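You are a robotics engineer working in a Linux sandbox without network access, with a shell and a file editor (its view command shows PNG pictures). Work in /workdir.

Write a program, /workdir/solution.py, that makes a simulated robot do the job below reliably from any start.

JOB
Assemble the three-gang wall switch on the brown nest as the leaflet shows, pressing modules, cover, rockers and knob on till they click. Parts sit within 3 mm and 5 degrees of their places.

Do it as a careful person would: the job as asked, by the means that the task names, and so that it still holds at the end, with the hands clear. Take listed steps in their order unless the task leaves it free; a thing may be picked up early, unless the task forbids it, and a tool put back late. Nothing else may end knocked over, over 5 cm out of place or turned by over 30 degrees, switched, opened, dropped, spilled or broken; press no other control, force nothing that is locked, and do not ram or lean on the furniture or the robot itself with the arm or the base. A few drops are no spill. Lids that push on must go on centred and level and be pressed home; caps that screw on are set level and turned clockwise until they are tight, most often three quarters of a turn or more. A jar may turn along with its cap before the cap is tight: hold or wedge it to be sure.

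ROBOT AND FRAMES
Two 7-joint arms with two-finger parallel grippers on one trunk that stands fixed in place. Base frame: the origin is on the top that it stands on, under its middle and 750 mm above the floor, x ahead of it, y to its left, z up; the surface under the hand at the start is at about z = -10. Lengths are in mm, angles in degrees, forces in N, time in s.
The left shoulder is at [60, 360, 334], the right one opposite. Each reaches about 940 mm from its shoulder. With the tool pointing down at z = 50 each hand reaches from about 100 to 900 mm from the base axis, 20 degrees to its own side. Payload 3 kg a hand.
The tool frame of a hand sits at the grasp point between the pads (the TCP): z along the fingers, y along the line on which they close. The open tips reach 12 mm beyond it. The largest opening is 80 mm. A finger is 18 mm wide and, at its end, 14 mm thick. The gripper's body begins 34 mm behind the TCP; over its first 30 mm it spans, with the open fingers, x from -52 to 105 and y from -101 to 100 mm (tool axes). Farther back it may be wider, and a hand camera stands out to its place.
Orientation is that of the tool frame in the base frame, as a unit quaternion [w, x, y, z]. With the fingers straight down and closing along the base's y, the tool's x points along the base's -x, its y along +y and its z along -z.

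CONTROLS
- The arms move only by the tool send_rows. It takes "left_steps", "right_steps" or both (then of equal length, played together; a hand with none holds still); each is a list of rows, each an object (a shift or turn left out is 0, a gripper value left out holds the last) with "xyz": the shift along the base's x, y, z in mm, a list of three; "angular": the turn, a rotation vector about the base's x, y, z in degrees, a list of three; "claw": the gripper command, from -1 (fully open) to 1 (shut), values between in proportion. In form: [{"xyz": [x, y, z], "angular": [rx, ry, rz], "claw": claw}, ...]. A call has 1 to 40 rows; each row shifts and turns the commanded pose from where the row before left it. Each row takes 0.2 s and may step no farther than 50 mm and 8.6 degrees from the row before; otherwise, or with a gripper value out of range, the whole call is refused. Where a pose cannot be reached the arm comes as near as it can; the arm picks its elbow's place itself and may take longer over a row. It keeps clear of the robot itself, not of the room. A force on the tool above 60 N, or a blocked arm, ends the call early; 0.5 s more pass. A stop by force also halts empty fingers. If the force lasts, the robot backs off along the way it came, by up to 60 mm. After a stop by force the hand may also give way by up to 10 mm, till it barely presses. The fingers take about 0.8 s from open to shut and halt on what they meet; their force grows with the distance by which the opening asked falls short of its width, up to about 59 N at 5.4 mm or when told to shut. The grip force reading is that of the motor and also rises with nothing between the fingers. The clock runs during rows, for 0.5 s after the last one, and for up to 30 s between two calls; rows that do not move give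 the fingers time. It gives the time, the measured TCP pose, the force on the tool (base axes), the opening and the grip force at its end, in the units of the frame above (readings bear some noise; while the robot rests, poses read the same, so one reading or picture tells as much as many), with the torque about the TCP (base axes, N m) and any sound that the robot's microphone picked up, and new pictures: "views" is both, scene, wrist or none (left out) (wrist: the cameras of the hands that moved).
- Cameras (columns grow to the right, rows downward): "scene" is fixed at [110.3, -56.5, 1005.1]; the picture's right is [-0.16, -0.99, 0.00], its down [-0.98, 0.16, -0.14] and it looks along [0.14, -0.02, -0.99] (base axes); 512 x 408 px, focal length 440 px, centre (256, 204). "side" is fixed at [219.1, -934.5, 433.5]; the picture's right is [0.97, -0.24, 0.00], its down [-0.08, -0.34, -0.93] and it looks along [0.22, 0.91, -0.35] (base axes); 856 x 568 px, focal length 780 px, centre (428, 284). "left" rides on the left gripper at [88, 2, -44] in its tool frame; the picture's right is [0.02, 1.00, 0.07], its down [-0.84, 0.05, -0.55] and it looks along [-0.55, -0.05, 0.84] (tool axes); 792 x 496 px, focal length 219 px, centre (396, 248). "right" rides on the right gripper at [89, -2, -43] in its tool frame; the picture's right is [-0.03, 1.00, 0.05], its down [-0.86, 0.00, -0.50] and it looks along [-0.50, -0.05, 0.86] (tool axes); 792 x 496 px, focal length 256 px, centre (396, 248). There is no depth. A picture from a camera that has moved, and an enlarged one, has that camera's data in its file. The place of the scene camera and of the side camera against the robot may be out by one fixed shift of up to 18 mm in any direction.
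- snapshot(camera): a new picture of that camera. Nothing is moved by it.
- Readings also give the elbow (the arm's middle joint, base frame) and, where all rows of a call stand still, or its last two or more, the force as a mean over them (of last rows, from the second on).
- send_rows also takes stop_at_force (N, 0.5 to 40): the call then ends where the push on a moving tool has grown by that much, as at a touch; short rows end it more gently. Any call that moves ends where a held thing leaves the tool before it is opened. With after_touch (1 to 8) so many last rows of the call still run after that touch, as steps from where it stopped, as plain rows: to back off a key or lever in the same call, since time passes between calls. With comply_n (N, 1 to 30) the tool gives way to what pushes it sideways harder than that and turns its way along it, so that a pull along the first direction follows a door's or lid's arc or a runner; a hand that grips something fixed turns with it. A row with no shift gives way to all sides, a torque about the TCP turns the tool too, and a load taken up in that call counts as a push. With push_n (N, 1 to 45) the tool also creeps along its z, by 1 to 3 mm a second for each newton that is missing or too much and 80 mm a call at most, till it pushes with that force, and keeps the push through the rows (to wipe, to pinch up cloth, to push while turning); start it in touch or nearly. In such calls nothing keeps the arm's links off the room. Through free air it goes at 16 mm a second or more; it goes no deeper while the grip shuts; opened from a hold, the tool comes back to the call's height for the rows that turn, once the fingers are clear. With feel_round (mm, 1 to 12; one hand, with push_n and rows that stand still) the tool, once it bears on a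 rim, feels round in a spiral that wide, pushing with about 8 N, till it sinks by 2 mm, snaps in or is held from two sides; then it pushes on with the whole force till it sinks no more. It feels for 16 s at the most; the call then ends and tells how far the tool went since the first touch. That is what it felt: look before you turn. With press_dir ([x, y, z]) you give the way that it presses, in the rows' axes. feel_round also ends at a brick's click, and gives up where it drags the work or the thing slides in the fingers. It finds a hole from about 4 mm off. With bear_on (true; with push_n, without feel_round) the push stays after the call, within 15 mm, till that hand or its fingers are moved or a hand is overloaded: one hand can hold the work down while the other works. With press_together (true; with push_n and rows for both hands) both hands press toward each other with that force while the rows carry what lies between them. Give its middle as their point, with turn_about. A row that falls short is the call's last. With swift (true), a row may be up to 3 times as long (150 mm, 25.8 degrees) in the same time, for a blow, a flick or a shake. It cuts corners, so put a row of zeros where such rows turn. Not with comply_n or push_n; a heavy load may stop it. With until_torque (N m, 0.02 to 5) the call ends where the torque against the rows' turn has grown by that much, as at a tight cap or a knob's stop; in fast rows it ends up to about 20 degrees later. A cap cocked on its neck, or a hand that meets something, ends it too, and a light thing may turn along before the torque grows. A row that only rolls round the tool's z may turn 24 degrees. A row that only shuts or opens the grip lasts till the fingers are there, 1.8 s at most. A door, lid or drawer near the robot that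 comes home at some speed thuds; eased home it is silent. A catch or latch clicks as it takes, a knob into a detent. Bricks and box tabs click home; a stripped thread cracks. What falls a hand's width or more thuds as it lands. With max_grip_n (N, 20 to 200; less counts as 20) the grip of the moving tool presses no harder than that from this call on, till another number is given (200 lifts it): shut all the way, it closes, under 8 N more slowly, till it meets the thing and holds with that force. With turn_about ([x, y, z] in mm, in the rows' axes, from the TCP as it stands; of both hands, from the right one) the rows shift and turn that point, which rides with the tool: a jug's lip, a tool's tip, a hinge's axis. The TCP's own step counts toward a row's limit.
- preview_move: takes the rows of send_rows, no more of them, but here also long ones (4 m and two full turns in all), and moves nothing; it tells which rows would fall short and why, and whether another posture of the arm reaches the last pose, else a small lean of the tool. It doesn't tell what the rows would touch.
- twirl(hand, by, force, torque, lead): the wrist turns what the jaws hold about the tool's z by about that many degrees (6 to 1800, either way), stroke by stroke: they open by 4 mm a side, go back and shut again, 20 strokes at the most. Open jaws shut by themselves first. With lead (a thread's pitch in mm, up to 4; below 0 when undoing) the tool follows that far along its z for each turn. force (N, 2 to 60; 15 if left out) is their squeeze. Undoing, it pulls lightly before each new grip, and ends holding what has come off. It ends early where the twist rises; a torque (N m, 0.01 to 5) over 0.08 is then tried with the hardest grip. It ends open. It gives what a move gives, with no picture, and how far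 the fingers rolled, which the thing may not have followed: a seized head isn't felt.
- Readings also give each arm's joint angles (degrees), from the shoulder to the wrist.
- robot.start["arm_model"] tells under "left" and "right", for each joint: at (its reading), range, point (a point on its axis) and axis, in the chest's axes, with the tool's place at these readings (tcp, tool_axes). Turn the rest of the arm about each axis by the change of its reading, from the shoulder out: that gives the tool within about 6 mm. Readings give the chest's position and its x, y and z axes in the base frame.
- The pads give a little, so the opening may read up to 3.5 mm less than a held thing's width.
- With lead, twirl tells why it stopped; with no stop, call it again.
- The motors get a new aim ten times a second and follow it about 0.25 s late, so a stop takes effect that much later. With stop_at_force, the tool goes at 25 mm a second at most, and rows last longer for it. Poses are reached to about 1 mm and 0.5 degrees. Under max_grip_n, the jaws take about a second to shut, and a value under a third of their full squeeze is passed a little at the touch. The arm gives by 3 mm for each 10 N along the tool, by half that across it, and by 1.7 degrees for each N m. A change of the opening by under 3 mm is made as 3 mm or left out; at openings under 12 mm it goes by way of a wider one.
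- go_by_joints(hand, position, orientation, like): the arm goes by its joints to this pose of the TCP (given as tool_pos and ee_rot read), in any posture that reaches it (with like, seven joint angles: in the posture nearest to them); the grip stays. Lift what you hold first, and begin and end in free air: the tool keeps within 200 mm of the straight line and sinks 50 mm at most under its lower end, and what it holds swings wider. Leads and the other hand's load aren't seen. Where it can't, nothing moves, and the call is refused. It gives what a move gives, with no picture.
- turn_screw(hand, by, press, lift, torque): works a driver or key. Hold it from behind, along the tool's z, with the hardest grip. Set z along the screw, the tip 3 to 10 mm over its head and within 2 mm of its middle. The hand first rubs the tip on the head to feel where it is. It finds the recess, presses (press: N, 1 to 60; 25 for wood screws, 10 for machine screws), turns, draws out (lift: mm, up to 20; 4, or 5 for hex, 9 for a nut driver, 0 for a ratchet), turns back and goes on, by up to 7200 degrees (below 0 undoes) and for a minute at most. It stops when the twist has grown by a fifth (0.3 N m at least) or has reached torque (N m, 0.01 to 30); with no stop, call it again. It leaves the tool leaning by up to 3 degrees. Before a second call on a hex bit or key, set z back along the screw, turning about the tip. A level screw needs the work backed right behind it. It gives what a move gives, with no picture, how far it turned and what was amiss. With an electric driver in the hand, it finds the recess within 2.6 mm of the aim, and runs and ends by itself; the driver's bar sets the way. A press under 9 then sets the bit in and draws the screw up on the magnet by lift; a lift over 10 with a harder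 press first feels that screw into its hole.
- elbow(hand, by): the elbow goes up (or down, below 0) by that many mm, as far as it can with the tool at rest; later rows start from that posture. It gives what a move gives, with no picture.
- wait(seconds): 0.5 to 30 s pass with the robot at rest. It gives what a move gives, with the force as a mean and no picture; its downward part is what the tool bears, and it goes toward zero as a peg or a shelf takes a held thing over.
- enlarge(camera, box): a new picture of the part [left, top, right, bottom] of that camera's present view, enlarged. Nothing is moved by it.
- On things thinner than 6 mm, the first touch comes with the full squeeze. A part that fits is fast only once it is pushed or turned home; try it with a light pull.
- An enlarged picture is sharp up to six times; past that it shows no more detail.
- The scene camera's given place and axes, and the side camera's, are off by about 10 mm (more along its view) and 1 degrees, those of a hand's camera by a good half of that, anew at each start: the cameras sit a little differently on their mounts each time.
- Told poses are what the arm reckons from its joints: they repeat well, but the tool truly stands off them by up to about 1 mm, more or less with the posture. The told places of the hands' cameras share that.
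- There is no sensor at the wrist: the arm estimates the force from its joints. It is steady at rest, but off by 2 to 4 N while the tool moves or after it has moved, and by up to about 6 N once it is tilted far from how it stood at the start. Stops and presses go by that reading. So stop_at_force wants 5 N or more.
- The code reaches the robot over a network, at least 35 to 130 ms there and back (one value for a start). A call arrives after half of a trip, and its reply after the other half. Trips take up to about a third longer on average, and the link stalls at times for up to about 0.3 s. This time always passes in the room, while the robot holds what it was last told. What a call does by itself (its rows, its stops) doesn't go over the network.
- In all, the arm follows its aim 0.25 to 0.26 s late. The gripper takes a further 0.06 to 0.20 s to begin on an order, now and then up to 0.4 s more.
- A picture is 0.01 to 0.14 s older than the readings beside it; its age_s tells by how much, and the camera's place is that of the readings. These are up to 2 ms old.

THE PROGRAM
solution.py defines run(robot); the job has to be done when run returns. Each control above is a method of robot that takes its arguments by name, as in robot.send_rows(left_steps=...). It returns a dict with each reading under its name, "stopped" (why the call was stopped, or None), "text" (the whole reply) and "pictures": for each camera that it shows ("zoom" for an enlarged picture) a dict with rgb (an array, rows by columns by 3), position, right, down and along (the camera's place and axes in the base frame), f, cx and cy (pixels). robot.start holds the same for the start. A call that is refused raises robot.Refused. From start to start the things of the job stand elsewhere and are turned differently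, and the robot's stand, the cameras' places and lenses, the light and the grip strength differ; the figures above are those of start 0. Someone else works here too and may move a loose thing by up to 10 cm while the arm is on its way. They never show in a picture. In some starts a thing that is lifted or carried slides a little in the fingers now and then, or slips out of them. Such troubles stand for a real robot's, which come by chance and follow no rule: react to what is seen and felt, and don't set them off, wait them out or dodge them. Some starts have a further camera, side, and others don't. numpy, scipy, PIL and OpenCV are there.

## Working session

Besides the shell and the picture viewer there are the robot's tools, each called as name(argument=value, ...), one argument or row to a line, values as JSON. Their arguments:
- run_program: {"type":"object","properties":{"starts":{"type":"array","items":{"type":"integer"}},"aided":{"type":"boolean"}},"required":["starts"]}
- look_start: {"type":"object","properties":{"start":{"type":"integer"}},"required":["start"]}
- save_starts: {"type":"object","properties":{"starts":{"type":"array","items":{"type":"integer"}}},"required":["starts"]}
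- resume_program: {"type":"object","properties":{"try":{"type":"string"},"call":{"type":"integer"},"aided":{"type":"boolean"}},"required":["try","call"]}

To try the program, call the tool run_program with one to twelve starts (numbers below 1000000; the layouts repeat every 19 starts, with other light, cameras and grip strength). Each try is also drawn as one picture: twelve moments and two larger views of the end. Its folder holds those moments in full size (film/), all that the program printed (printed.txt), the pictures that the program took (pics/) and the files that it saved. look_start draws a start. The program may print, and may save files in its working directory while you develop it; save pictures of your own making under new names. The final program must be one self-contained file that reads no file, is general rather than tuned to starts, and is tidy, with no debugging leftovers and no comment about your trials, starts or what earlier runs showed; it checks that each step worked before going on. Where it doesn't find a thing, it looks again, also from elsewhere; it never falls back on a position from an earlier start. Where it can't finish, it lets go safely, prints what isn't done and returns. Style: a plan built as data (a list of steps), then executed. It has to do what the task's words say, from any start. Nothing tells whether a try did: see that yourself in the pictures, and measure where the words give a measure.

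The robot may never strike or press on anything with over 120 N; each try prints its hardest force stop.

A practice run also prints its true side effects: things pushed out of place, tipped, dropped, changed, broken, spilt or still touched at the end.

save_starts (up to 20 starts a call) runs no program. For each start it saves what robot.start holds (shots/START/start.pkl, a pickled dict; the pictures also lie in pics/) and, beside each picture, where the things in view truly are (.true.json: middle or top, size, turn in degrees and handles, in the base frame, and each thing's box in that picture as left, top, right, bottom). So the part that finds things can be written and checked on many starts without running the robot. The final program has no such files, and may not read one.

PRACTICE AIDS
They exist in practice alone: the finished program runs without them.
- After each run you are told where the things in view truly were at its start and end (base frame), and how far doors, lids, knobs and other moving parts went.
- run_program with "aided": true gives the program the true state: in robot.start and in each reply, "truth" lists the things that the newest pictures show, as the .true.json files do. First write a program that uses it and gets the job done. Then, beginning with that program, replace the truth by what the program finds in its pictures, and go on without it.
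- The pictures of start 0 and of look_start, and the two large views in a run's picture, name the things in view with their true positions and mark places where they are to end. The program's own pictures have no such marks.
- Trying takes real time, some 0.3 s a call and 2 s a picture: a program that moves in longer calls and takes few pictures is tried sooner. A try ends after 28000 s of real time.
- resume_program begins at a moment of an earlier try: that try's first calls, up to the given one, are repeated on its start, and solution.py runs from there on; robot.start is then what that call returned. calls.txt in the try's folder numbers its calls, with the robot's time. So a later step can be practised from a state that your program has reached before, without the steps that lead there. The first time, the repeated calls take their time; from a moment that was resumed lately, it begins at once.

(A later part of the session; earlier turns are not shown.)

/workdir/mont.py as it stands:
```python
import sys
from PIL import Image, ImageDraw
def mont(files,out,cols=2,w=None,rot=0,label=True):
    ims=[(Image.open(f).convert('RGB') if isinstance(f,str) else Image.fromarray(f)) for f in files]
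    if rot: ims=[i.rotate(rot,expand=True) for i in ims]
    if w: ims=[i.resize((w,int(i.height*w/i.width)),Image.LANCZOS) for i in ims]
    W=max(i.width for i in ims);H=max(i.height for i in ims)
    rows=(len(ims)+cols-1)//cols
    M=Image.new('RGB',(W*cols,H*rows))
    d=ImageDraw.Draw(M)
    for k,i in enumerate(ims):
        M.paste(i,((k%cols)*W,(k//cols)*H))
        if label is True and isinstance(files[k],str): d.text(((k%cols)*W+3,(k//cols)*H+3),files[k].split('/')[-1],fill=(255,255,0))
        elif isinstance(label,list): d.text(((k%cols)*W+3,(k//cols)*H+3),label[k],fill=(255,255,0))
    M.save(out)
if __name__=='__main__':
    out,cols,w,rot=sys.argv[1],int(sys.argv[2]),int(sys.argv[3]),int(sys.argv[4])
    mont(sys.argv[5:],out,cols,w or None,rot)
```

run_program(
  starts=[1,2,3,5,6,10,11,14,19,29],
  aided=true,
)

```text
start 1: the program ran to its end; ended at 41 s after 34 calls; force stops 0; side effects: none; picture: runs/006_start1/film.png
truly, at the start (base frame, mm): grid frame middle [264.0, 208.0, 6.0], turned -87.0 degrees; light switch module middle [301.0, -232.0, 2.0], turned -170.0 degrees; dimmer module middle [531.0, -249.0, 2.0], turned 7.0 degrees; heater switch module middle [172.0, -296.0, 2.0], turned -30.0 degrees; cover frame middle [174.0, 33.0, -3.0], turned -50.0 degrees; white rocker middle [270.0, -68.0, -4.0], turned -19.0 degrees; red rocker middle [108.0, -131.0, -4.0], turned -78.0 degrees; dimmer knob middle [438.0, -195.0, -2.0], turned 125.0 degrees; boxed wall switch middle [691.0, -330.0, 90.0], turned -129.0 degrees; boxed wall switch middle [693.0, -331.0, 50.0], turned -132.0 degrees; switch leaflet middle [569.0, 30.0, 123.0], turned -89.0 degrees; boxed wall switch middle [695.0, -333.0, 11.0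], turned -135.0 degrees; switch bench bin middle [605.0, 427.0, 22.0], turned -71.0 degrees
truly, at the end (base frame, mm): grid frame middle [264.0, 208.0, 6.0], turned -87.0 degrees; light switch module middle [301.0, -232.0, 2.0], turned -170.0 degrees; dimmer module middle [531.0, -249.0, 2.0], turned 7.0 degrees; heater switch module middle [172.0, -296.0, 2.0], turned -30.0 degrees; cover frame middle [174.0, 33.0, -3.0], turned -50.0 degrees; white rocker middle [270.0, -68.0, -4.0], turned -19.0 degrees; red rocker middle [108.0, -131.0, -4.0], turned -78.0 degrees; dimmer knob middle [438.0, -195.0, -2.0], turned 125.0 degrees; switch leaflet middle [569.0, 30.0, 123.0], turned -89.0 degrees

start 2: the program ran to its end; ended at 41 s after 34 calls; force stops 0; side effects: none; picture: runs/006_start2/film.png
truly, at the start (base frame, mm): grid frame middle [235.0, 166.0, 7.0], turned -95.0 degrees; light switch module middle [464.0, -96.0, 4.0], turned -48.0 degrees; dimmer module middle [440.0, -320.0, 4.0], turned 154.0 degrees; heater switch module middle [383.0, -50.0, 4.0], turned 165.0 degrees; cover frame middle [375.0, 156.0, -2.0], turned 9.0 degrees; white rocker middle [220.0, -210.0, -3.0], turned 159.0 degrees; red rocker middle [160.0, -57.0, -3.0], turned 92.0 degrees; dimmer knob middle [204.0, -92.0, 0.0], turned 69.0 degrees; switch leaflet middle [601.0, 22.0, 117.0], turned -87.0 degrees; boxed wall switch middle [650.0, -406.0, 88.0], turned -41.0 degrees; switch bench bin middle [533.0, 394.0, 23.0], turned -43.0 degrees; boxed wall switch middle [651.0, -405.0, 50.0], turned -44.0 degrees; boxed wall switch middle [652.0, -403.0, 12.0], turned -47.0 degrees; strip leaflet middle [932.0, 72.0, 117.0], turned 89.0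 degrees; strip bench bin middle [874.0, -354.0, 23.0], turned 71.0 degrees
truly, at the end (base frame, mm): grid frame middle [235.0, 166.0, 7.0], turned -95.0 degrees; light switch module middle [464.0, -96.0, 4.0], turned -48.0 degrees; dimmer module middle [440.0, -320.0, 4.0], turned 154.0 degrees; heater switch module middle [383.0, -50.0, 4.0], turned 165.0 degrees; cover frame middle [375.0, 156.0, -2.0], turned 9.0 degrees; white rocker middle [220.0, -210.0, -3.0], turned 159.0 degrees; red rocker middle [160.0, -57.0, -3.0], turned 92.0 degrees; dimmer knob middle [204.0, -92.0, 0.0], turned 69.0 degrees; switch leaflet middle [601.0, 22.0, 117.0], turned -87.0 degrees

start 3: the program ran to its end; ended at 40 s after 34 calls; force stops 0; side effects: none; picture: runs/006_start3/film.png
truly, at the start (base frame, mm): grid frame middle [285.0, 180.0, 5.0], turned -89.0 degrees; light switch module middle [385.0, -210.0, 1.0], turned -162.0 degrees; dimmer module middle [267.0, -181.0, 1.0], turned 14.0 degrees; heater switch module middle [359.0, -117.0, 1.0], turned -12.0 degrees; cover frame middle [179.0, 111.0, -4.0], turned -116.0 degrees; white rocker middle [432.0, -143.0, -5.0], turned 162.0 degrees; red rocker middle [271.0, -374.0, -5.0], turned -48.0 degrees; dimmer knob middle [165.0, -208.0, -2.0], turned 32.0 degrees; boxed wall switch middle [676.0, -408.0, 93.0], turned -128.0 degrees; switch leaflet middle [644.0, 2.0, 123.0], turned -86.0 degrees; boxed wall switch middle [678.0, -410.0, 52.0], turned -131.0 degrees; boxed wall switch middle [679.0, -411.0, 11.0], turned -134.0 degrees; switch bench bin middle [623.0, 368.0, 21.0], turned -79.0 degrees
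truly, at the end (base frame, mm): grid frame middle [285.0, 180.0, 5.0], turned -89.0 degrees; light switch module middle [385.0, -210.0, 1.0], turned -162.0 degrees; dimmer module middle [267.0, -181.0, 1.0], turned 14.0 degrees; heater switch module middle [359.0, -117.0, 1.0], turned -12.0 degrees; cover frame middle [179.0, 111.0, -4.0], turned -116.0 degrees; white rocker middle [432.0, -143.0, -5.0], turned 162.0 degrees; red rocker middle [271.0, -374.0, -5.0], turned -48.0 degrees; dimmer knob middle [165.0, -208.0, -2.0], turned 32.0 degrees; switch leaflet middle [644.0, 2.0, 123.0], turned -86.0 degrees

start 5: the program ran to its end; ended at 41 s after 34 calls; force stops 0; side effects: none; picture: runs/006_start5/film.png
truly, at the start (base frame, mm): grid frame middle [282.0, 128.0, 14.0], turned -90.0 degrees; light switch module middle [359.0, -324.0, 9.0], turned -70.0 degrees; dimmer module middle [280.0, -135.0, 10.0], turned -158.0 degrees; heater switch module middle [233.0, -88.0, 9.0], turned -67.0 degrees; cover frame middle [469.0, 213.0, 4.0], turned 101.0 degrees; white rocker middle [464.0, -257.0, 3.0], turned 154.0 degrees; red rocker middle [449.0, -333.0, 3.0], turned 133.0 degrees; dimmer knob middle [494.0, -111.0, 6.0], turned -156.0 degrees; switch leaflet middle [628.0, -110.0, 137.0], turned -91.0 degrees; boxed wall switch middle [664.0, -467.0, 97.0], turned -72.0 degrees; switch bench bin middle [626.0, 302.0, 29.0], turned -65.0 degrees; boxed wall switch middle [666.0, -467.0, 58.0], turned -75.0 degrees; boxed wall switch middle [668.0, -466.0, 19.0], turned -78.0 degrees
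truly, at the end (base frame, mm): grid frame middle [282.0, 128.0, 14.0], turned -90.0 degrees; light switch module middle [359.0, -324.0, 9.0], turned -70.0 degrees; dimmer module middle [280.0, -135.0, 10.0], turned -158.0 degrees; heater switch module middle [233.0, -88.0, 9.0], turned -67.0 degrees; cover frame middle [469.0, 213.0, 4.0], turned 101.0 degrees; white rocker middle [464.0, -257.0, 3.0], turned 154.0 degrees; red rocker middle [449.0, -333.0, 3.0], turned 133.0 degrees; dimmer knob middle [494.0, -111.0, 6.0], turned -156.0 degrees; switch leaflet middle [628.0, -110.0, 137.0], turned -91.0 degrees

start 6: the program ran to its end; ended at 40 s after 34 calls; force stops 0; side effects: none; picture: runs/006_start6/film.png
truly, at the start (base frame, mm): grid frame middle [207.0, 181.0, 5.0], turned -84.0 degrees; light switch module middle [180.0, -111.0, 1.0], turned -88.0 degrees; dimmer module middle [394.0, -204.0, 1.0], turned -23.0 degrees; heater switch module middle [249.0, -358.0, 1.0], turned 154.0 degrees; cover frame middle [356.0, 150.0, -4.0], turned -169.0 degrees; white rocker middle [307.0, -266.0, -5.0], turned 148.0 degrees; red rocker middle [79.0, -187.0, -5.0], turned 9.0 degrees; dimmer knob middle [172.0, 18.0, -3.0], turned -74.0 degrees; boxed wall switch middle [602.0, -418.0, 85.0], turned -112.0 degrees; switch leaflet middle [557.0, -55.0, 125.0], turned -93.0 degrees; boxed wall switch middle [604.0, -419.0, 47.0], turned -115.0 degrees; switch bench bin middle [606.0, 342.0, 20.0], turned -100.0 degrees; boxed wall switch middle [606.0, -420.0, 9.0], turned -118.0 degrees
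truly, at the end (base frame, mm): grid frame middle [207.0, 181.0, 5.0], turned -84.0 degrees; light switch module middle [180.0, -111.0, 1.0], turned -88.0 degrees; dimmer module middle [394.0, -204.0, 1.0], turned -23.0 degrees; heater switch module middle [249.0, -358.0, 1.0], turned 154.0 degrees; cover frame middle [356.0, 150.0, -4.0], turned -169.0 degrees; white rocker middle [307.0, -266.0, -5.0], turned 148.0 degrees; red rocker middle [79.0, -187.0, -5.0], turned 9.0 degrees; dimmer knob middle [172.0, 18.0, -3.0], turned -74.0 degrees; switch leaflet middle [557.0, -55.0, 125.0], turned -93.0 degrees

start 10: the program ran to its end; ended at 36 s after 34 calls; force stops 0; side effects: none; picture: runs/006_start10/film.png
truly, at the start (base frame, mm): grid frame middle [261.0, 87.0, 8.0], turned -92.0 degrees; heater switch module middle [406.0, -258.0, 4.0], turned -28.0 degrees; dimmer module middle [288.0, -179.0, 4.0], turned 41.0 degrees; light switch module middle [241.0, -71.0, 4.0], turned 96.0 degrees; cover frame middle [168.0, 20.0, -1.0], turned -130.0 degrees; white rocker middle [366.0, -421.0, -2.0], turned 62.0 degrees; red rocker middle [290.0, -350.0, -2.0], turned -8.0 degrees; dimmer knob middle [121.0, -151.0, 0.0], turned -142.0 degrees; switch leaflet middle [568.0, -142.0, 132.0], turned -96.0 degrees; boxed wall switch middle [642.0, -512.0, 90.0], turned -148.0 degrees; boxed wall switch middle [643.0, -514.0, 51.0], turned -151.0 degrees; boxed wall switch middle [644.0, -515.0, 13.0], turned -154.0 degrees
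truly, at the end (base frame, mm): grid frame middle [261.0, 87.0, 8.0], turned -92.0 degrees; heater switch module middle [406.0, -258.0, 4.0], turned -28.0 degrees; dimmer module middle [288.0, -179.0, 4.0], turned 41.0 degrees; light switch module middle [241.0, -71.0, 4.0], turned 96.0 degrees; cover frame middle [168.0, 20.0, -1.0], turned -130.0 degrees; white rocker middle [366.0, -421.0, -2.0], turned 62.0 degrees; red rocker middle [290.0, -350.0, -2.0], turned -8.0 degrees; dimmer knob middle [121.0, -151.0, 0.0], turned -142.0 degrees; switch leaflet middle [568.0, -142.0, 132.0], turned -96.0 degrees

start 11: the program ran to its end; ended at 40 s after 34 calls; force stops 0; side effects: none; picture: runs/006_start11/film.png
truly, at the start (base frame, mm): grid frame middle [231.0, 128.0, 8.0], turned -88.0 degrees; light switch module middle [348.0, -168.0, 4.0], turned -149.0 degrees; dimmer module middle [192.0, 41.0, 4.0], turned -65.0 degrees; heater switch module middle [345.0, -238.0, 4.0], turned -163.0 degrees; cover frame middle [366.0, 255.0, -1.0], turned -101.0 degrees; white rocker middle [183.0, -370.0, -2.0], turned -64.0 degrees; red rocker middle [202.0, -101.0, -2.0], turned -30.0 degrees; dimmer knob middle [161.0, -174.0, 0.0], turned -42.0 degrees; switch leaflet middle [575.0, -65.0, 120.0], turned -68.0 degrees; switch bench bin middle [510.0, 385.0, 23.0], turned -124.0 degrees; boxed wall switch middle [625.0, -351.0, 95.0], turned -85.0 degrees; boxed wall switch middle [627.0, -351.0, 55.0], turned -88.0 degrees; boxed wall switch middle [629.0, -351.0, 14.0], turned -91.0 degrees; switch bench bin middle [523.0, 605.0, 23.0], turned -112.0 degrees
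truly, at the end (base frame, mm): grid frame middle [231.0, 128.0, 8.0], turned -88.0 degrees; light switch module middle [348.0, -168.0, 4.0], turned -149.0 degrees; dimmer module middle [192.0, 41.0, 4.0], turned -65.0 degrees; heater switch module middle [345.0, -238.0, 4.0], turned -163.0 degrees; cover frame middle [366.0, 255.0, -1.0], turned -101.0 degrees; white rocker middle [183.0, -370.0, -2.0], turned -64.0 degrees; red rocker middle [202.0, -101.0, -2.0], turned -30.0 degrees; dimmer knob middle [161.0, -174.0, 0.0], turned -42.0 degrees; switch leaflet middle [575.0, -65.0, 120.0], turned -68.0 degrees; boxed wall switch middle [625.0, -351.0, 95.0], turned -85.0 degrees; boxed wall switch middle [627.0, -351.0, 55.0], turned -88.0 degrees; boxed wall switch middle [629.0, -351.0, 14.0], turned -91.0 degrees

start 14: the program ran to its end; ended at 38 s after 34 calls; force stops 0; side effects: none; picture: runs/006_start14/film.png
truly, at the start (base frame, mm): grid frame middle [252.0, -121.0, 13.0], turned -96.0 degrees; light switch module middle [212.0, -237.0, 9.0], turned -31.0 degrees; dimmer module middle [365.0, -656.0, 9.0], turned -161.0 degrees; heater switch module middle [151.0, -248.0, 9.0], turned -72.0 degrees; cover frame middle [113.0, -145.0, 4.0], turned 3.0 degrees; white rocker middle [117.0, -494.0, 3.0], turned -118.0 degrees; red rocker middle [162.0, -645.0, 3.0], turned -83.0 degrees; dimmer knob middle [159.0, -398.0, 5.0], turned 67.0 degrees; switch bench bin middle [614.0, 93.0, 28.0], turned -73.0 degrees; switch leaflet middle [439.0, -354.0, 128.0], turned -105.0 degrees
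truly, at the end (base frame, mm): grid frame middle [252.0, -121.0, 13.0], turned -96.0 degrees; light switch module middle [212.0, -237.0, 9.0], turned -31.0 degrees; dimmer module middle [365.0, -656.0, 9.0], turned -161.0 degrees; heater switch module middle [151.0, -248.0, 9.0], turned -72.0 degrees; cover frame middle [113.0, -145.0, 4.0], turned 3.0 degrees; white rocker middle [117.0, -494.0, 3.0], turned -118.0 degrees; red rocker middle [162.0, -645.0, 3.0], turned -83.0 degrees; dimmer knob middle [159.0, -398.0, 5.0], turned 67.0 degrees; switch leaflet middle [439.0, -354.0, 128.0], turned -105.0 degrees

start 19: the program ran to its end; ended at 39 s after 34 calls; force stops 0; side effects: none; picture: runs/006_start19/film.png
truly, at the start (base frame, mm): grid frame middle [268.0, 83.0, 5.0], turned -84.0 degrees; light switch module middle [226.0, -328.0, 0.0], turned 81.0 degrees; dimmer module middle [471.0, -25.0, 1.0], turned -121.0 degrees; heater switch module middle [538.0, -270.0, 0.0], turned 139.0 degrees; cover frame middle [167.0, -153.0, -5.0], turned 119.0 degrees; white rocker middle [490.0, -249.0, -5.0], turned -18.0 degrees; red rocker middle [437.0, -72.0, -5.0], turned -44.0 degrees; dimmer knob middle [159.0, -267.0, -3.0], turned 29.0 degrees; switch leaflet middle [629.0, 33.0, 125.0], turned -82.0 degrees; boxed wall switch middle [651.0, -420.0, 88.0], turned -54.0 degrees; boxed wall switch middle [653.0, -419.0, 49.0], turned -57.0 degrees; boxed wall switch middle [654.0, -418.0, 10.0], turned -60.0 degrees; switch bench bin middle [625.0, 350.0, 20.0], turned -83.0 degrees; strip leaflet middle [936.0, 11.0, 125.0], turned 87.0 degrees
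truly, at the end (base frame, mm): grid frame middle [268.0, 83.0, 5.0], turned -84.0 degrees; light switch module middle [226.0, -328.0, 0.0], turned 81.0 degrees; dimmer module middle [471.0, -25.0, 1.0], turned -121.0 degrees; heater switch module middle [538.0, -270.0, 0.0], turned 139.0 degrees; cover frame middle [167.0, -153.0, -5.0], turned 119.0 degrees; white rocker middle [490.0, -249.0, -5.0], turned -18.0 degrees; red rocker middle [437.0, -72.0, -5.0], turned -44.0 degrees; dimmer knob middle [159.0, -267.0, -3.0], turned 29.0 degrees; switch leaflet middle [629.0, 33.0, 125.0], turned -82.0 degrees

start 29: the program ran to its end; ended at 43 s after 34 calls; force stops 0; side effects: none; picture: runs/006_start29/film.png
truly, at the start (base frame, mm): grid frame middle [261.0, 87.0, 8.0], turned -92.0 degrees; heater switch module middle [406.0, -258.0, 4.0], turned -28.0 degrees; dimmer module middle [288.0, -179.0, 4.0], turned 41.0 degrees; light switch module middle [241.0, -71.0, 4.0], turned 96.0 degrees; cover frame middle [168.0, 20.0, -1.0], turned -130.0 degrees; white rocker middle [366.0, -421.0, -2.0], turned 62.0 degrees; red rocker middle [290.0, -350.0, -2.0], turned -8.0 degrees; dimmer knob middle [121.0, -151.0, 0.0], turned -142.0 degrees; switch leaflet middle [568.0, -142.0, 132.0], turned -96.0 degrees; boxed wall switch middle [642.0, -512.0, 90.0], turned -148.0 degrees; strip leaflet middle [946.0, -131.0, 132.0], turned 81.0 degrees; boxed wall switch middle [643.0, -514.0, 51.0], turned -151.0 degrees; switch bench bin middle [600.0, 278.0, 24.0], turned -89.0 degrees; boxed wall switch middle [644.0, -515.0, 13.0], turned -154.0 degrees
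truly, at the end (base frame, mm): grid frame middle [261.0, 87.0, 8.0], turned -92.0 degrees; heater switch module middle [406.0, -258.0, 4.0], turned -28.0 degrees; dimmer module middle [288.0, -179.0, 4.0], turned 41.0 degrees; light switch module middle [241.0, -71.0, 4.0], turned 96.0 degrees; cover frame middle [168.0, 20.0, -1.0], turned -130.0 degrees; white rocker middle [366.0, -421.0, -2.0], turned 62.0 degrees; red rocker middle [290.0, -350.0, -2.0], turned -8.0 degrees; dimmer knob middle [121.0, -151.0, 0.0], turned -142.0 degrees; switch leaflet middle [568.0, -142.0, 132.0], turned -96.0 degrees
```

```bash
cd /workdir && python3 - <<'EOF'
import pickle
from mont import mont
ims=[];lab=[];big=[]
for s in (1,2,3,5,6,10,11,14,19,29):
    L=pickle.load(open(f'runs/006_start{s}/log.pkl','rb'))
    for t in('p3','p8'):
        ims.append([l for l in L if l['tag']==t][0]['pic']['rgb'][::-1,::-1][:,148:644]);lab.append(str(s))
    if s in (3,14): big+=[[l for l in L if l['tag']==t][0]['pic']['rgb'][::-1,::-1] for t in ('leafletfull','leaflet')]
mont(ims,'v/a.png',6,240,label=lab)
mont(big,'v/b.png',2,600)
EOF
```

```text
(no output)
```

View /workdir/v/a.png

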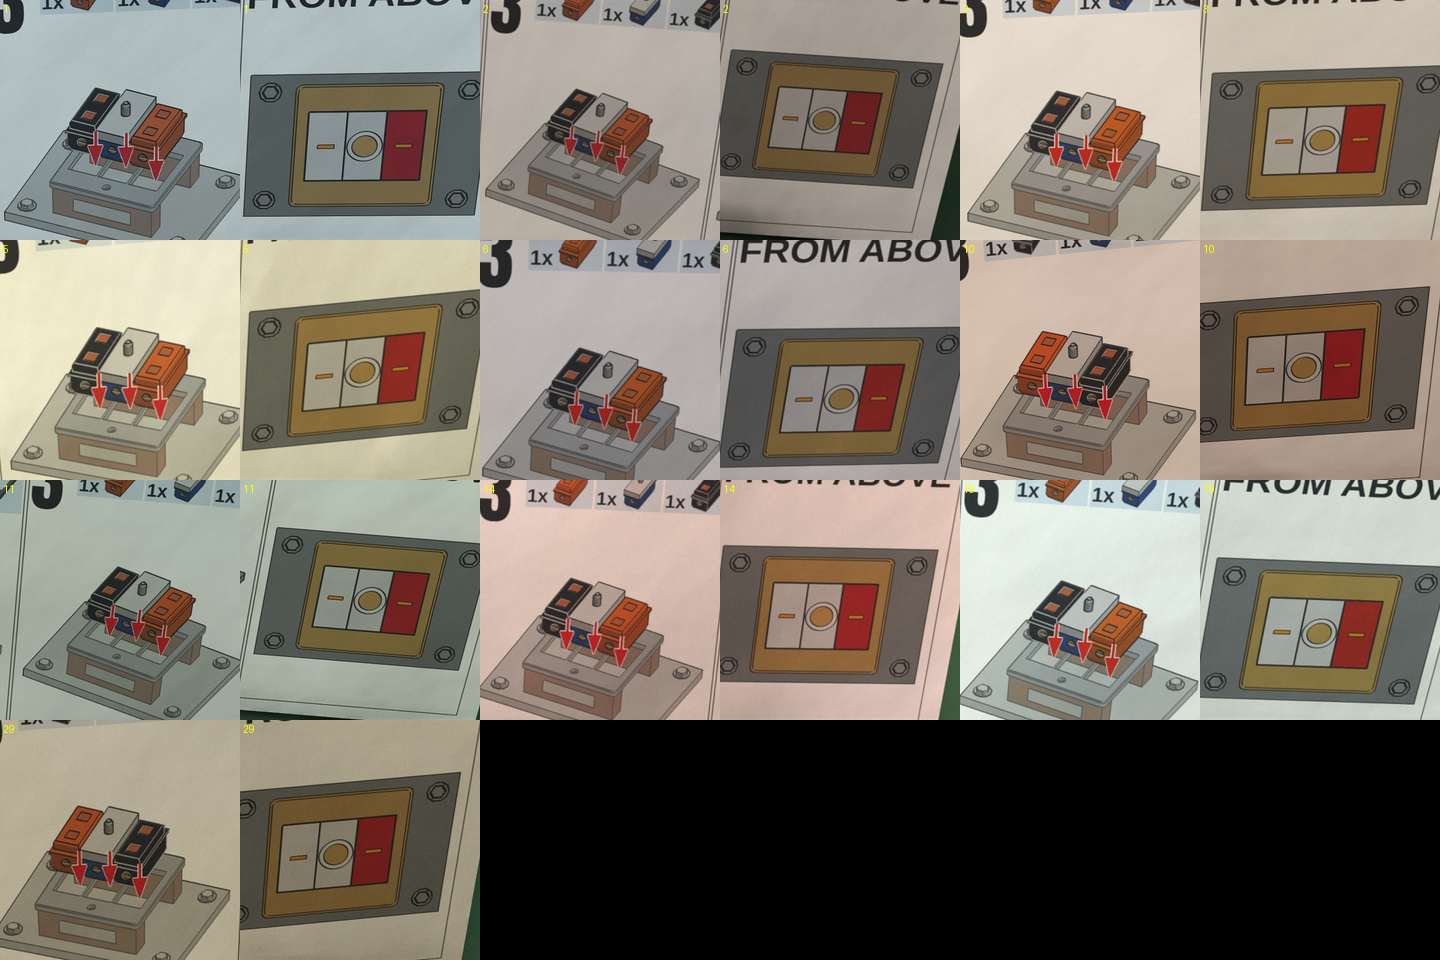

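View /workdir/v/b.png

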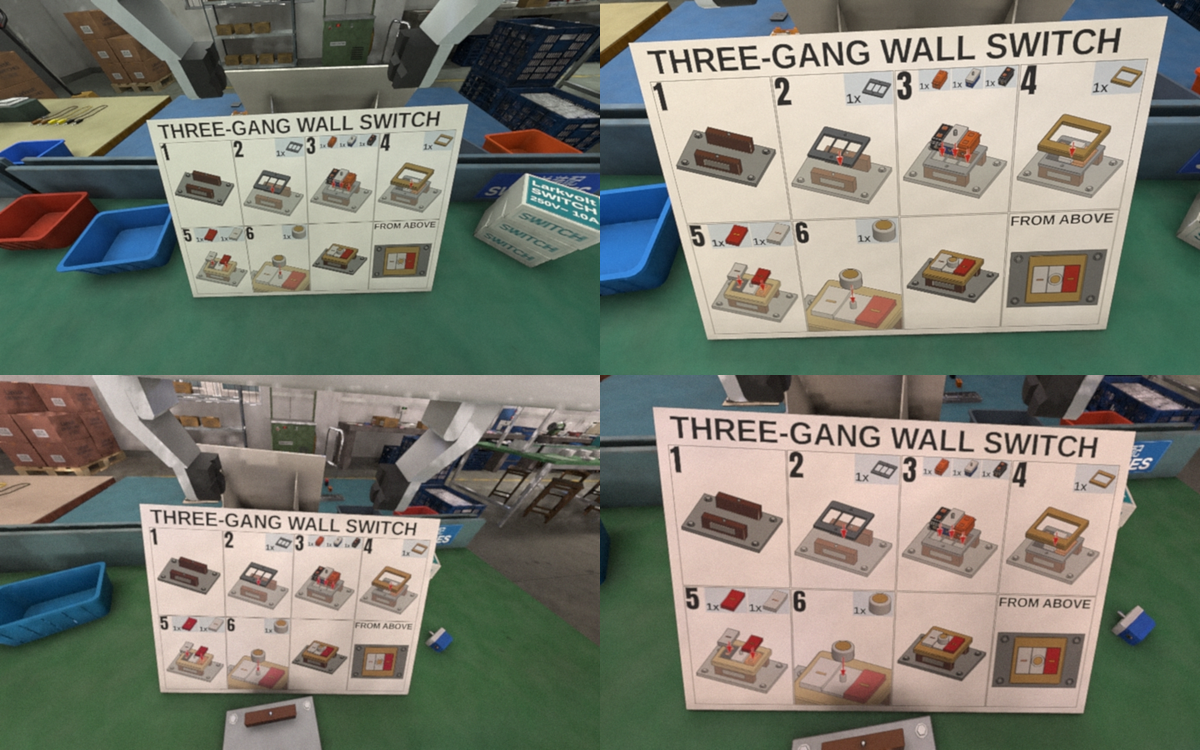

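```bash
mkdir -p /workdir/src && cd /workdir && cat > src/a_geom.py <<'EOF'
"""Assembles the three-gang wall switch on its nest, as the leaflet shows.

Lengths are in mm, angles in degrees, forces in N. A pose is a 4 x 4 matrix.
"""
import itertools
from dataclasses import dataclass, field
from functools import cached_property, lru_cache

import cv2
import numpy as np
from scipy import ndimage
from scipy.spatial import ConvexHull
from scipy.spatial.transform import Rotation

# ----------------------------------------------------------------------------------------------
# Poses and solids
# ----------------------------------------------------------------------------------------------


def shift(x=0.0, y=0.0, z=0.0):
    pose = np.eye(4)
    pose[:3, 3] = x, y, z
    return pose


def turn(x=0.0, y=0.0, z=0.0):
    """The pose that turns by this rotation vector."""
    pose = np.eye(4)
    pose[:3, :3] = cv2.Rodrigues(np.radians([x, y, z]))[0]
    return pose


def grow(factor):
    return np.diag([factor, factor, factor, 1.0])


inv = np.linalg.inv


def apply(pose, points):
    return np.asarray(points, float) @ pose[:3, :3].T + pose[:3, 3]


def norm(vectors):
    return np.linalg.norm(vectors, axis=-1)


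def turn_between(a, b):
    """The rotation vector, in base axes, that turns pose a into pose b."""
    return Rotation.from_matrix(b[:3, :3] @ a[:3, :3].T).as_rotvec(degrees=True)


def blend(a, b, share):
    pose = turn(*(share * turn_between(a, b))) @ a
    pose[:3, 3] = a[:3, 3] + share * (b[:3, 3] - a[:3, 3])
    return pose


def nudge(pose, by):
    """The pose shifted by by[:3], turned in place by by[3:6] and grown by by[6] percent."""
    moved = turn(*by[3:6]) @ pose @ grow(1 + by[6] / 100)
    moved[:3, 3] = pose[:3, 3] + by[:3]
    return moved


def heading(vector):
    return np.degrees(np.arctan2(vector[1], vector[0]))


class Convex:
    """The convex hull of some points, with its face planes and its edges."""

    def __init__(self, points, colour=None):
        self.points, self.colour = np.array(points, float), colour
        hull = ConvexHull(self.points)
        self.planes = np.unique(hull.equations.round(5), axis=0)
        self.edges = []
        for face, neighbours in enumerate(hull.neighbors):
            for corner, other in enumerate(neighbours):
                normals = hull.equations[[face, other], :3]
                if face < other and normals[0] @ normals[1] < 0.998:
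                    self.edges.append((np.delete(hull.simplices[face], corner), normals))

    def span(self, origin, rays, swell=0.0):
        """Where rays from one origin enter and leave, in units of their length."""
        rate = self.planes[:, :3] @ rays.T
        rate[np.abs(rate) < 1e-9] = 1e-9
        at = -(self.planes[:, :3] @ origin + self.planes[:, 3] - swell)[:, None] / rate
        return np.where(rate < 0, at, 0).max(0), np.where(rate > 0, at, np.inf).min(0)

    def distance(self, points):
        """A lower bound of the points' distance; negative inside."""
        return (points @ self.planes[:, :3].T + self.planes[:, 3]).max(-1)


class Shape:
    """A union of convex solids, less some convex holes."""

    def __init__(self, solids, holes=(), spacing=1.5):
        self.solids, self.holes, self.spacing = list(solids), list(holes), spacing
        self.points = np.vstack([solid.points for solid in self.solids])
        self.low, self.high = self.points.min(0), self.points.max(0)
        self.middle = (self.low + self.high) / 2
        self.radius = norm(self.points - self.middle).max()

    def moved(self, pose):
        def each(bodies):
            return [Convex(apply(pose, body.points), body.colour) for body in bodies]
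        return Shape(each(self.solids), each(self.holes), self.spacing)

    def cast(self, origin, rays):
        """For each ray, where it first meets the shape (inf if never) and which solid that is."""
        gaps = [hole.span(origin, rays, 0.01) for hole in self.holes]
        hits = []
        for solid in self.solids:
            enter, leave = solid.span(origin, rays)
            for begin, end in gaps * 2:
                enter = np.where((begin <= enter) & (enter < end), end, enter)
            hits.append(np.where(enter < leave, enter, np.inf))
        return np.min(hits, 0), np.argmin(hits, 0)

    @cached_property
    def edge_samples(self):
        """Points along all edges, with the edge's direction and the normals of its two faces."""
        points, tangents, normals = [], [], []
        for body in self.solids + self.holes:
            for ends, pair in body.edges:
                a, b = body.points[ends]
                length = norm(b - a)
                count = int(length / self.spacing + 0.6)
                for share in (np.arange(count) + 0.5) / max(count, 1):
                    points.append(a + share * (b - a))
                    tangents.append((b - a) / length)
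                    normals.append(pair)
        points = np.array(points)
        real = np.ones(len(points), bool)
        for hole in self.holes:
            real &= hole.distance(points) > -0.02
        return points[real], np.array(tangents)[real], np.array(normals)[real]


def outline(width, length, z, radius=0.0, at=(0, 0), steps=4):
    """The corners of a level rectangle, rounded if a radius is given."""
    points = []
    for sx, sy in itertools.product((-1, 1), repeat=2):
        for angle in np.linspace(0, np.pi / 2, steps + 1) if radius else [0]:
            points.append([at[0] + sx * (width / 2 - radius + radius * np.cos(angle)),
                           at[1] + sy * (length / 2 - radius + radius * np.sin(angle)), z])
    return points


def circle(diameter, z, at=(0, 0), steps=16):
    angles = np.arange(steps) * 2 * np.pi / steps
    return [[at[0] + diameter / 2 * np.cos(a), at[1] + diameter / 2 * np.sin(a), z] for a in angles]


def block(width, length, low, high, radius=0.0, at=(0, 0)):
    return outline(width, length, low, radius, at) + outline(width, length, high, radius, at)


def rod(diameter, low, high, at=(0, 0), steps=16):
    return circle(diameter, low, at, steps) + circle(diameter, high, at, steps)


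EOF
cat > src/c_fit.py <<'EOF'
# ----------------------------------------------------------------------------------------------
# Fitting shapes to pictures
# ----------------------------------------------------------------------------------------------


class View:
    """A picture with its camera's pose (x right, y down, z ahead) and what hides parts of it."""

    def __init__(self, rgb, pose, focal, centre, screens=()):
        self.rgb, self.pose, self.focal = rgb, pose, focal
        self.centre, self.screens = np.array(centre, float), list(screens)
        self.size = np.array(rgb.shape[1::-1])
        self.slopes = {}

    def project(self, points):
        seen = apply(inv(self.pose), points)
        return self.centre + self.focal * seen[..., :2] / np.maximum(seen[..., 2:], 1e-3)

    def rays(self, pixels):
        flat = (np.asarray(pixels, float) - self.centre) / self.focal
        return np.concatenate([flat, np.ones_like(flat[..., :1])], -1) @ self.pose[:3, :3].T

    def on_level(self, pixels, z):
        rays = self.rays(pixels)
        return self.pose[:3, 3] + rays * (z - self.pose[2, 3]) / np.minimum(rays[..., 2:], -1e-3)

    def pixels_per_mm(self, point):
        return self.focal / max(apply(inv(self.pose), point)[2], 1.0)

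    def contains(self, pixels, margin=0):
        return np.all((pixels >= margin) & (pixels <= self.size - 1 - margin), -1)

    def hidden(self, points, screens):
        covered = np.zeros(len(points), bool)
        for shape, pose in screens:
            origin = apply(inv(pose), self.pose[:3, 3])
            rays = apply(inv(pose), points) - origin
            near = norm(np.cross(rays, shape.middle - origin)) < shape.radius * norm(rays)
            if near.any():
                covered[near] |= shape.cast(origin, rays[near])[0] < 1 - 0.3 / norm(rays[near])
        return covered

    def slope(self, blur):
        """The colour steps along the picture's columns and rows, at this blur in pixels."""
        if blur not in self.slopes:
            tone = np.log(cv2.GaussianBlur(self.rgb.astype(np.float32), (0, 0), 0.7) + 20)
            tone = cv2.GaussianBlur(tone, (0, 0), blur)
            gain = np.hypot(blur, 1.0) * 2.5 / 8
            self.slopes[blur] = [gain * cv2.Sobel(tone, cv2.CV_32F, *axis) for axis in ((1, 0), (0, 1))]
        return self.slopes[blur]


def sample(image, pixels):
    pixels = pixels.astype(np.float32)
    return cv2.remap(image, pixels[..., 0], pixels[..., 1], cv2.INTER_LINEAR)


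class EdgeProbe:
    """The edges that one view shows across the visible edges of a shape at a supposed pose."""

    def __init__(self, view, shape, pose, reach, grain):
        self.view = view
        points, tangents, normals = shape.edge_samples
        facing = np.einsum("nij,nj->ni", normals, apply(inv(pose), view.pose[:3, 3]) - points) > 0
        rim = facing[:, 0] != facing[:, 1]
        bend = np.einsum("ni,ni->n", normals[:, 0], normals[:, 1])
        world = apply(pose, points)
        use = (rim | (bend < 0.9)) & view.contains(view.project(world), 4)
        use[use] = ~view.hidden(world[use], [(shape, pose)] + view.screens)
        self.index = np.flatnonzero(use)
        self.points, self.weight = points[use], np.where(rim, 1.0, 0.5)[use]
        if not use.any():
            return
        self.pixels = view.project(world[use])
        along = view.project(apply(pose, self.points + 0.1 * tangents[use])) - self.pixels
        self.scale = view.pixels_per_mm(apply(pose, shape.middle))
        self.weight *= np.clip(norm(along) / (0.1 * self.scale), 0.05, 1)
        along /= norm(along)[:, None] + 1e-9
        self.across = along[:, ::-1] * [1, -1]
        blur = max(0.7, round(2 * grain * self.scale) / 2)
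        pace = max(0.5, blur / 2)
        count = int(reach * self.scale / pace) + 3
        self.pace = pace / self.scale
        self.offsets = np.arange(-count, count + 1) * self.pace
        line = self.pixels[:, None] + self.scale * self.offsets[:, None] * self.across[:, None]
        taps = np.linspace(-0.4, 0.4, 5) * shape.spacing * self.scale
        dx, dy = (np.mean([sample(image, line + tap * along[:, None]) for tap in taps], 0)
                  for image in view.slope(blur))
        step, skew = (norm(dx * way[:, None, :1] + dy * way[:, None, 1:]) for way in (self.across, along))
        before, after = np.roll(step, 1, 1), np.roll(step, -1, 1)
        peak = (step > before) & (step >= after)
        peak[:, [0, -1]] = False
        strength = step ** 2 / (step ** 2 + 0.12 ** 2) * np.clip(1 - 4 * (skew / (step + 1e-6)) ** 2, 0, 1)
        self.strength = np.where(peak, strength, 0)
        bow = np.minimum(before - 2 * step + after, -1e-6)
        self.places = self.offsets + self.pace * np.clip((before - after) / (2 * bow), -0.5, 0.5)

    def moves(self, pose):
        """How far each sample moves across its edge if the shape has this pose."""
        pixels = self.view.project(apply(pose, self.points))
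        return np.einsum("ni,ni->n", pixels - self.pixels, self.across) / self.scale

    def support(self, width):
        """For each sample and offset, how near and how clear the next edge is."""
        taps = np.arange(-int(3 * width / self.pace), int(3 * width / self.pace) + 1) * self.pace
        return np.exp(ndimage.grey_dilation(np.log(self.strength + 1e-3), mode="nearest",
                                            structure=-0.5 * (taps[None] / width) ** 2))

    def nearest(self, moves, width):
        """The likeliest edge for each sample: its offset and its support."""
        support = self.strength * np.exp(-0.5 * ((self.places - moves[:, None]) / width) ** 2)
        best = (np.arange(len(moves)), support.argmax(1))
        return self.places[best], support[best]


def align(sights, spread, reach):
    """Finds the small correction that best lays shapes' edges onto the edges in pictures.

    sights: (view, shape, function from the correction to the shape's pose) for each shape seen.
    spread: how large each entry of the correction may be; reach: how far edges may be off, in mm.
    Returns the correction and the share of the edges that the pictures bear out.
    """
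    spread = np.array(spread, float)
    free = np.flatnonzero(spread)
    value, quality = np.zeros(len(spread)), 0.0
    random = np.random.default_rng(0)
    for stage, span in enumerate((reach, max(reach / 3, 1.0), 1.0)):
        probes, slopes = [], []
        for view, shape, pose_at in sights:
            probe = EdgeProbe(view, shape, pose_at(value), span, min(span / 8, 0.1 + span / 25))
            if len(probe.points):
                probes.append(probe)
                slopes.append(np.stack([100 * probe.moves(pose_at(value + 0.01 * spread * unit))
                                        for unit in np.eye(len(spread))[free]], 1))
        if not probes:
            return value, 0.0
        slope, weight = np.vstack(slopes), np.concatenate([probe.weight for probe in probes])
        fine = max(0.2, 0.8 / max(probe.scale for probe in probes))
        change = np.zeros(len(free))
        if stage == 0:
            tries = np.vstack([change, random.uniform(-1, 1, (4000, len(free)))])
            for width, scatter in ((span / 5, 0.25), (span / 7, 0.15), (span / 10, 0.08), (span / 14, 0)):
                score = np.zeros(len(tries))
                for probe, part in zip(probes, slopes):
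                    support = probe.support(max(width, fine)) * probe.weight[:, None]
                    support[:, [0, -1]] = 0
                    cell = ((part @ tries.T - probe.offsets[0]) / probe.pace + 0.5).astype(int)
                    score += np.take_along_axis(support, cell.clip(0, support.shape[1] - 1), 1).sum(0)
                best = tries[np.argsort(-score)[:30]]
                change = best[0]
                tries = np.vstack([best, np.repeat(best, 50, 0) + random.normal(0, scatter, (1500, len(free)))])
        for width in np.geomspace(max(span / 8, 1.5 * fine), max(span / 16, fine), 6):
            found = [probe.nearest(part @ change, width) for probe, part in zip(probes, slopes)]
            places, support = (np.concatenate(column) for column in zip(*found))
            trust = slope.T * (weight * support / (4 * width ** 2))
            change = np.linalg.solve(trust @ slope + np.eye(len(free)),
                                     trust @ places - value[free] / spread[free])
            quality = weight @ support / weight.sum()
        value[free] += change * spread[free]
    return value, quality


def fit_pose(views, shape, pose, spread, reach):
    """The pose near the given one at which the views show the shape, and how well they do."""
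    value, quality = align([(view, shape, lambda by: nudge(pose, by)) for view in views], spread, reach)
    return nudge(pose, value), quality


EOF
cat > dev.py <<'EOF'
import glob, pickle, sys, time
for _f in sorted(glob.glob('/workdir/src/*.py')): exec(compile(open(_f).read(),_f,'exec'))
from mont import mont
np.set_printoptions(precision=2,suppress=True,linewidth=200)
def toolpose(read,h):
    q=read[h+'_ee_rot'];T=np.eye(4);T[:3,:3]=Rotation.from_quat(q[1:]+q[:1]).as_matrix();T[:3,3]=read[h+'_tool_pos'];return T
def campose(p):
    T=np.eye(4);T[:3,:3]=Rotation.from_matrix(np.stack([p['right'],p['down'],p['along']],1)).as_matrix();T[:3,3]=p['position'];return T
def overlay(view,items,crop=True,up=1,gain=1.0,pad=20):
    im=np.clip(view.rgb*float(gain),0,255).astype(np.uint8)
    if up!=1: im=cv2.resize(im,None,fx=up,fy=up,interpolation=cv2.INTER_CUBIC)
    P=[]
    for shape,pose in items:
        pr=EdgeProbe(view,shape,pose,1,0.12)
        if not len(pr.points): continue
        pl,su=pr.nearest(np.zeros(len(pr.points)),max(0.2,0.8/pr.scale))
        px=(pr.pixels+.5)*up-.5;P.append(px)
        for (u,v),s in zip(px,su): cv2.circle(im,(int(u*16),int(v*16)),20,(0,255,255) if s>.4 else (255,0,255),-1,cv2.LINE_AA,4)
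    if crop and P:
        P=np.vstack(P);a=np.maximum(P.min(0)-pad,0).astype(int);b=(P.max(0)+pad).astype(int);im=im[a[1]:b[1],a[0]:b[0]]
    return im
def sample_ids(shape):
    """(body, i, j, share) for each edge sample"""
    out=[];pts=[]
    for k,body in enumerate(shape.solids+shape.holes):
        for ends,pair in body.edges:
            a,b=body.points[ends];n=int(norm(b-a)/shape.spacing+0.6)
            for s in (np.arange(n)+.5)/max(n,1): out.append((k,ends[0],ends[1],s));pts.append(a+s*(b-a))
    pts=np.array(pts);real=np.ones(len(pts),bool)
    for h in shape.holes: real&=h.distance(pts)>-0.02
    return [o for o,r in zip(out,real) if r]
def pts_of(shape,ids):
    B=shape.solids+shape.holes
    return np.array([B[k].points[i]*(1-s)+B[k].points[j]*s for k,i,j,s in ids])
def fit_params(make,par,free,groups,widths=(0.8,0.5,0.35,0.25,0.2,0.15),prior=1.5):
    """groups: dict(sights=[(view,pose_at)],value,spread). joint GN over shape parameters"""
    par=dict(par);p0=dict(par)
    for width in widths:
        shape=make(**par);ids=sample_ids(shape);P0=pts_of(shape,ids)
        D=[(pts_of(make(**{**par,k:par[k]+.01}),ids)-P0) for k in free]
        n=len(free)+sum(len(g['spread']) for g in groups);H=np.zeros((n,n));b=np.zeros(n);o=len(free);Q=[]
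        for i,k in enumerate(free): H[i,i]+=1/prior**2;b[i]+=(p0[k]-par[k])/prior**2
        for g in groups:
            sp=np.maximum(np.array(g['spread'],float),1e-4);m=len(sp);g['o']=o
            for view,pose_at in g['sights']:
                T=pose_at(g['value']);pr=EdgeProbe(view,shape,T,3*width,0.12)
                if not len(pr.points): continue
                J=np.zeros((len(pr.points),n))
                for i in range(m): J[:,o+i]=100*pr.moves(pose_at(g['value']+.01*np.eye(m)[i]))
                base=pr.points
                for i in range(len(free)):
                    pr.points=base+D[i][pr.index];J[:,i]=100*pr.moves(T)
                pl,su=pr.nearest(np.zeros(len(base)),width);w=pr.weight*su/(4*width**2)
                H+=(J.T*w)@J;b+=(J.T*w)@pl;Q.append(pr.weight@su/pr.weight.sum())
            for i in range(m): H[o+i,o+i]+=1/sp[i]**2;b[o+i]-=g['value'][i]/sp[i]**2
            o+=m
        x=np.linalg.solve(H,b)
        for i,k in enumerate(free): par[k]+=x[i]
        for g in groups: g['value']=g['value']+x[g['o']:g['o']+len(g['spread'])]
    sd=np.sqrt(np.diag(np.linalg.inv(H)))
    print('Q %.2f'%np.mean(Q),', '.join(f'{k}={par[k]:.2f}'+(f'(±{sd[i]:.2f})' if sd[i]>.08 else '') for i,k in enumerate(free)))
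    return par
EOF
cat > t_finger.py <<'EOF'
from dev import *
def mk(hw=8.8,top=-5.9,tip=12.2,rad=3.5,y0=0.0,y1=10.3,y2=15.0,gw=2.2,gd=1.8,gz=3.3,sz=-6.3,sw=8.8,si=8.5,so=15.8,ez=-24.,ew=10.5,ei=19.5,eo=26.5,ww=8.8):
    def prof(hw,top):
        P=[]
        for s in(-1,1):
            P.append((s*hw,top))
            P+=[(s*(hw-rad+rad*np.cos(a)),tip-rad+rad*np.sin(a)) for a in np.linspace(0,np.pi/2,5)]
        return P
    pad=[[x,y,z] for x,z in prof(hw,top) for y in(y0,y1)]
    back=[[x,y,z] for x,z in prof(ww,top) for y in(y1,y2)]
    shank=[[s*sw,y,sz] for s in(-1,1) for y in(si,so)]+[[s*ew,y,ez] for s in(-1,1) for y in(ei,eo)]
    g1=[[x,y0+y,z] for x,y in((-gw,0),(gw,0),(0,gd)) for z in(top,tip)]
    g2=[[x,y0+y,gz+z] for z,y in((-gw,0),(gw,0),(0,gd)) for x in(-hw,hw)]
    return Shape([Convex(pad,'black'),Convex(back,'white'),Convex(shank,'white')],[Convex(g1),Convex(g2)],1.0)
import inspect
par={k:v.default for k,v in inspect.signature(mk).parameters.items()}
groups=[]
for f in sorted(glob.glob('runs/00[56]_*/log.pkl')):
    L=pickle.load(open(f,'rb'))
    for h in('left','right'):
        S=[]
        for l in L:
            if l['tag']=='cal' and l['cam']==h:
                p=l['pic'];M=inv(toolpose(l['read'],h))@campose(p);w=l['read'][h+'_width']
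                v=View(p['rgb'],np.eye(4),p['f'],(p['cx']-.5,p['cy']-.5))
                for a in(0,180): S.append((v,lambda by,M=M,w=w,a=a: inv(nudge(M,by))@turn(z=a)@shift(y=w/2)))
        if S: groups.append(dict(sights=S,spread=[10,10,10,1.2,1.2,1.2,0],name=f[5:16]+h))
if __name__=='__main__':
    sh=mk()
    for g in groups:
        t=time.time();g['value'],q=align([(v,sh,pa) for v,pa in g['sights']],g['spread'],12)
        print(g['name'],g['value'],'%.2f %.1fs'%(q,time.time()-t))
        for v,_ in g['sights']: v.slopes.clear()
    g=groups[1]
    mont([overlay(g['sights'][i][0],[(sh,g['sights'][i+k][1](g['value'])) for k in(0,1)],False) for g in (groups[1],groups[5]) for i in(0,4)],'v/a.png',2)
EOF
python3 t_finger.py
```

```text
005_start0/left [ 4.78 -7.15 -2.24  0.51  1.22  0.19  0.  ] 0.35 0.5s
005_start0/right [-5.07  0.04  5.76  0.05  1.09 -0.02  0.  ] 0.35 0.3s
005_start10left [ 2.6   0.91 -3.22  0.17  1.68  0.01  0.  ] 0.35 0.3s
005_start10right [ 5.5  -3.48 -6.77 -0.11  0.99  0.29  0.  ] 0.35 0.3s
005_start15left [ 2.82  2.27 -9.81 -0.44  1.13 -0.23  0.  ] 0.33 0.3s
005_start15right [-4.5   0.99  4.43 -0.03  0.48  0.37  0.  ] 0.34 0.3s
005_start4/left [-2.83  6.05 -0.87 -0.01  1.53 -0.29  0.  ] 0.36 0.3s
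005_start4/right [ 0.24 -1.84  1.36  0.82  1.67  0.61  0.  ] 0.35 0.3s
006_start1/right [-10.44  -1.81   7.77   0.15   1.88   0.19   0.  ] 0.34 0.3s
006_start10right [ 4.82 -3.3  -7.76 -0.04  1.56  0.49  0.  ] 0.36 0.3s
006_start11right [ 4.05  5.93 -6.77 -0.41  1.32  0.57  0.  ] 0.35 0.3s
006_start14right [ 0.92  1.02 -6.55  0.72  0.44  0.42  0.  ] 0.32 0.3s
006_start19right [-5.66  3.77 -1.11  0.44  1.48  0.85  0.  ] 0.34 0.3s
006_start2/right [ 5.38  2.32 -9.57  0.5   2.08  0.56  0.  ] 0.34 0.3s
006_start29right [ 0.83 -5.82 -0.42  0.4   0.87 -0.12  0.  ] 0.34 0.3s
006_start3/right [ 0.64 -2.11  3.   -0.19  0.19  0.06  0.  ] 0.32 0.3s
006_start5/right [-2.03  1.07 -1.35 -0.01  1.36  0.32  0.  ] 0.35 0.3s
006_start6/right [-3.66 -0.1  -0.48 -0.22  0.26  0.37  0.  ] 0.33 0.3s
```

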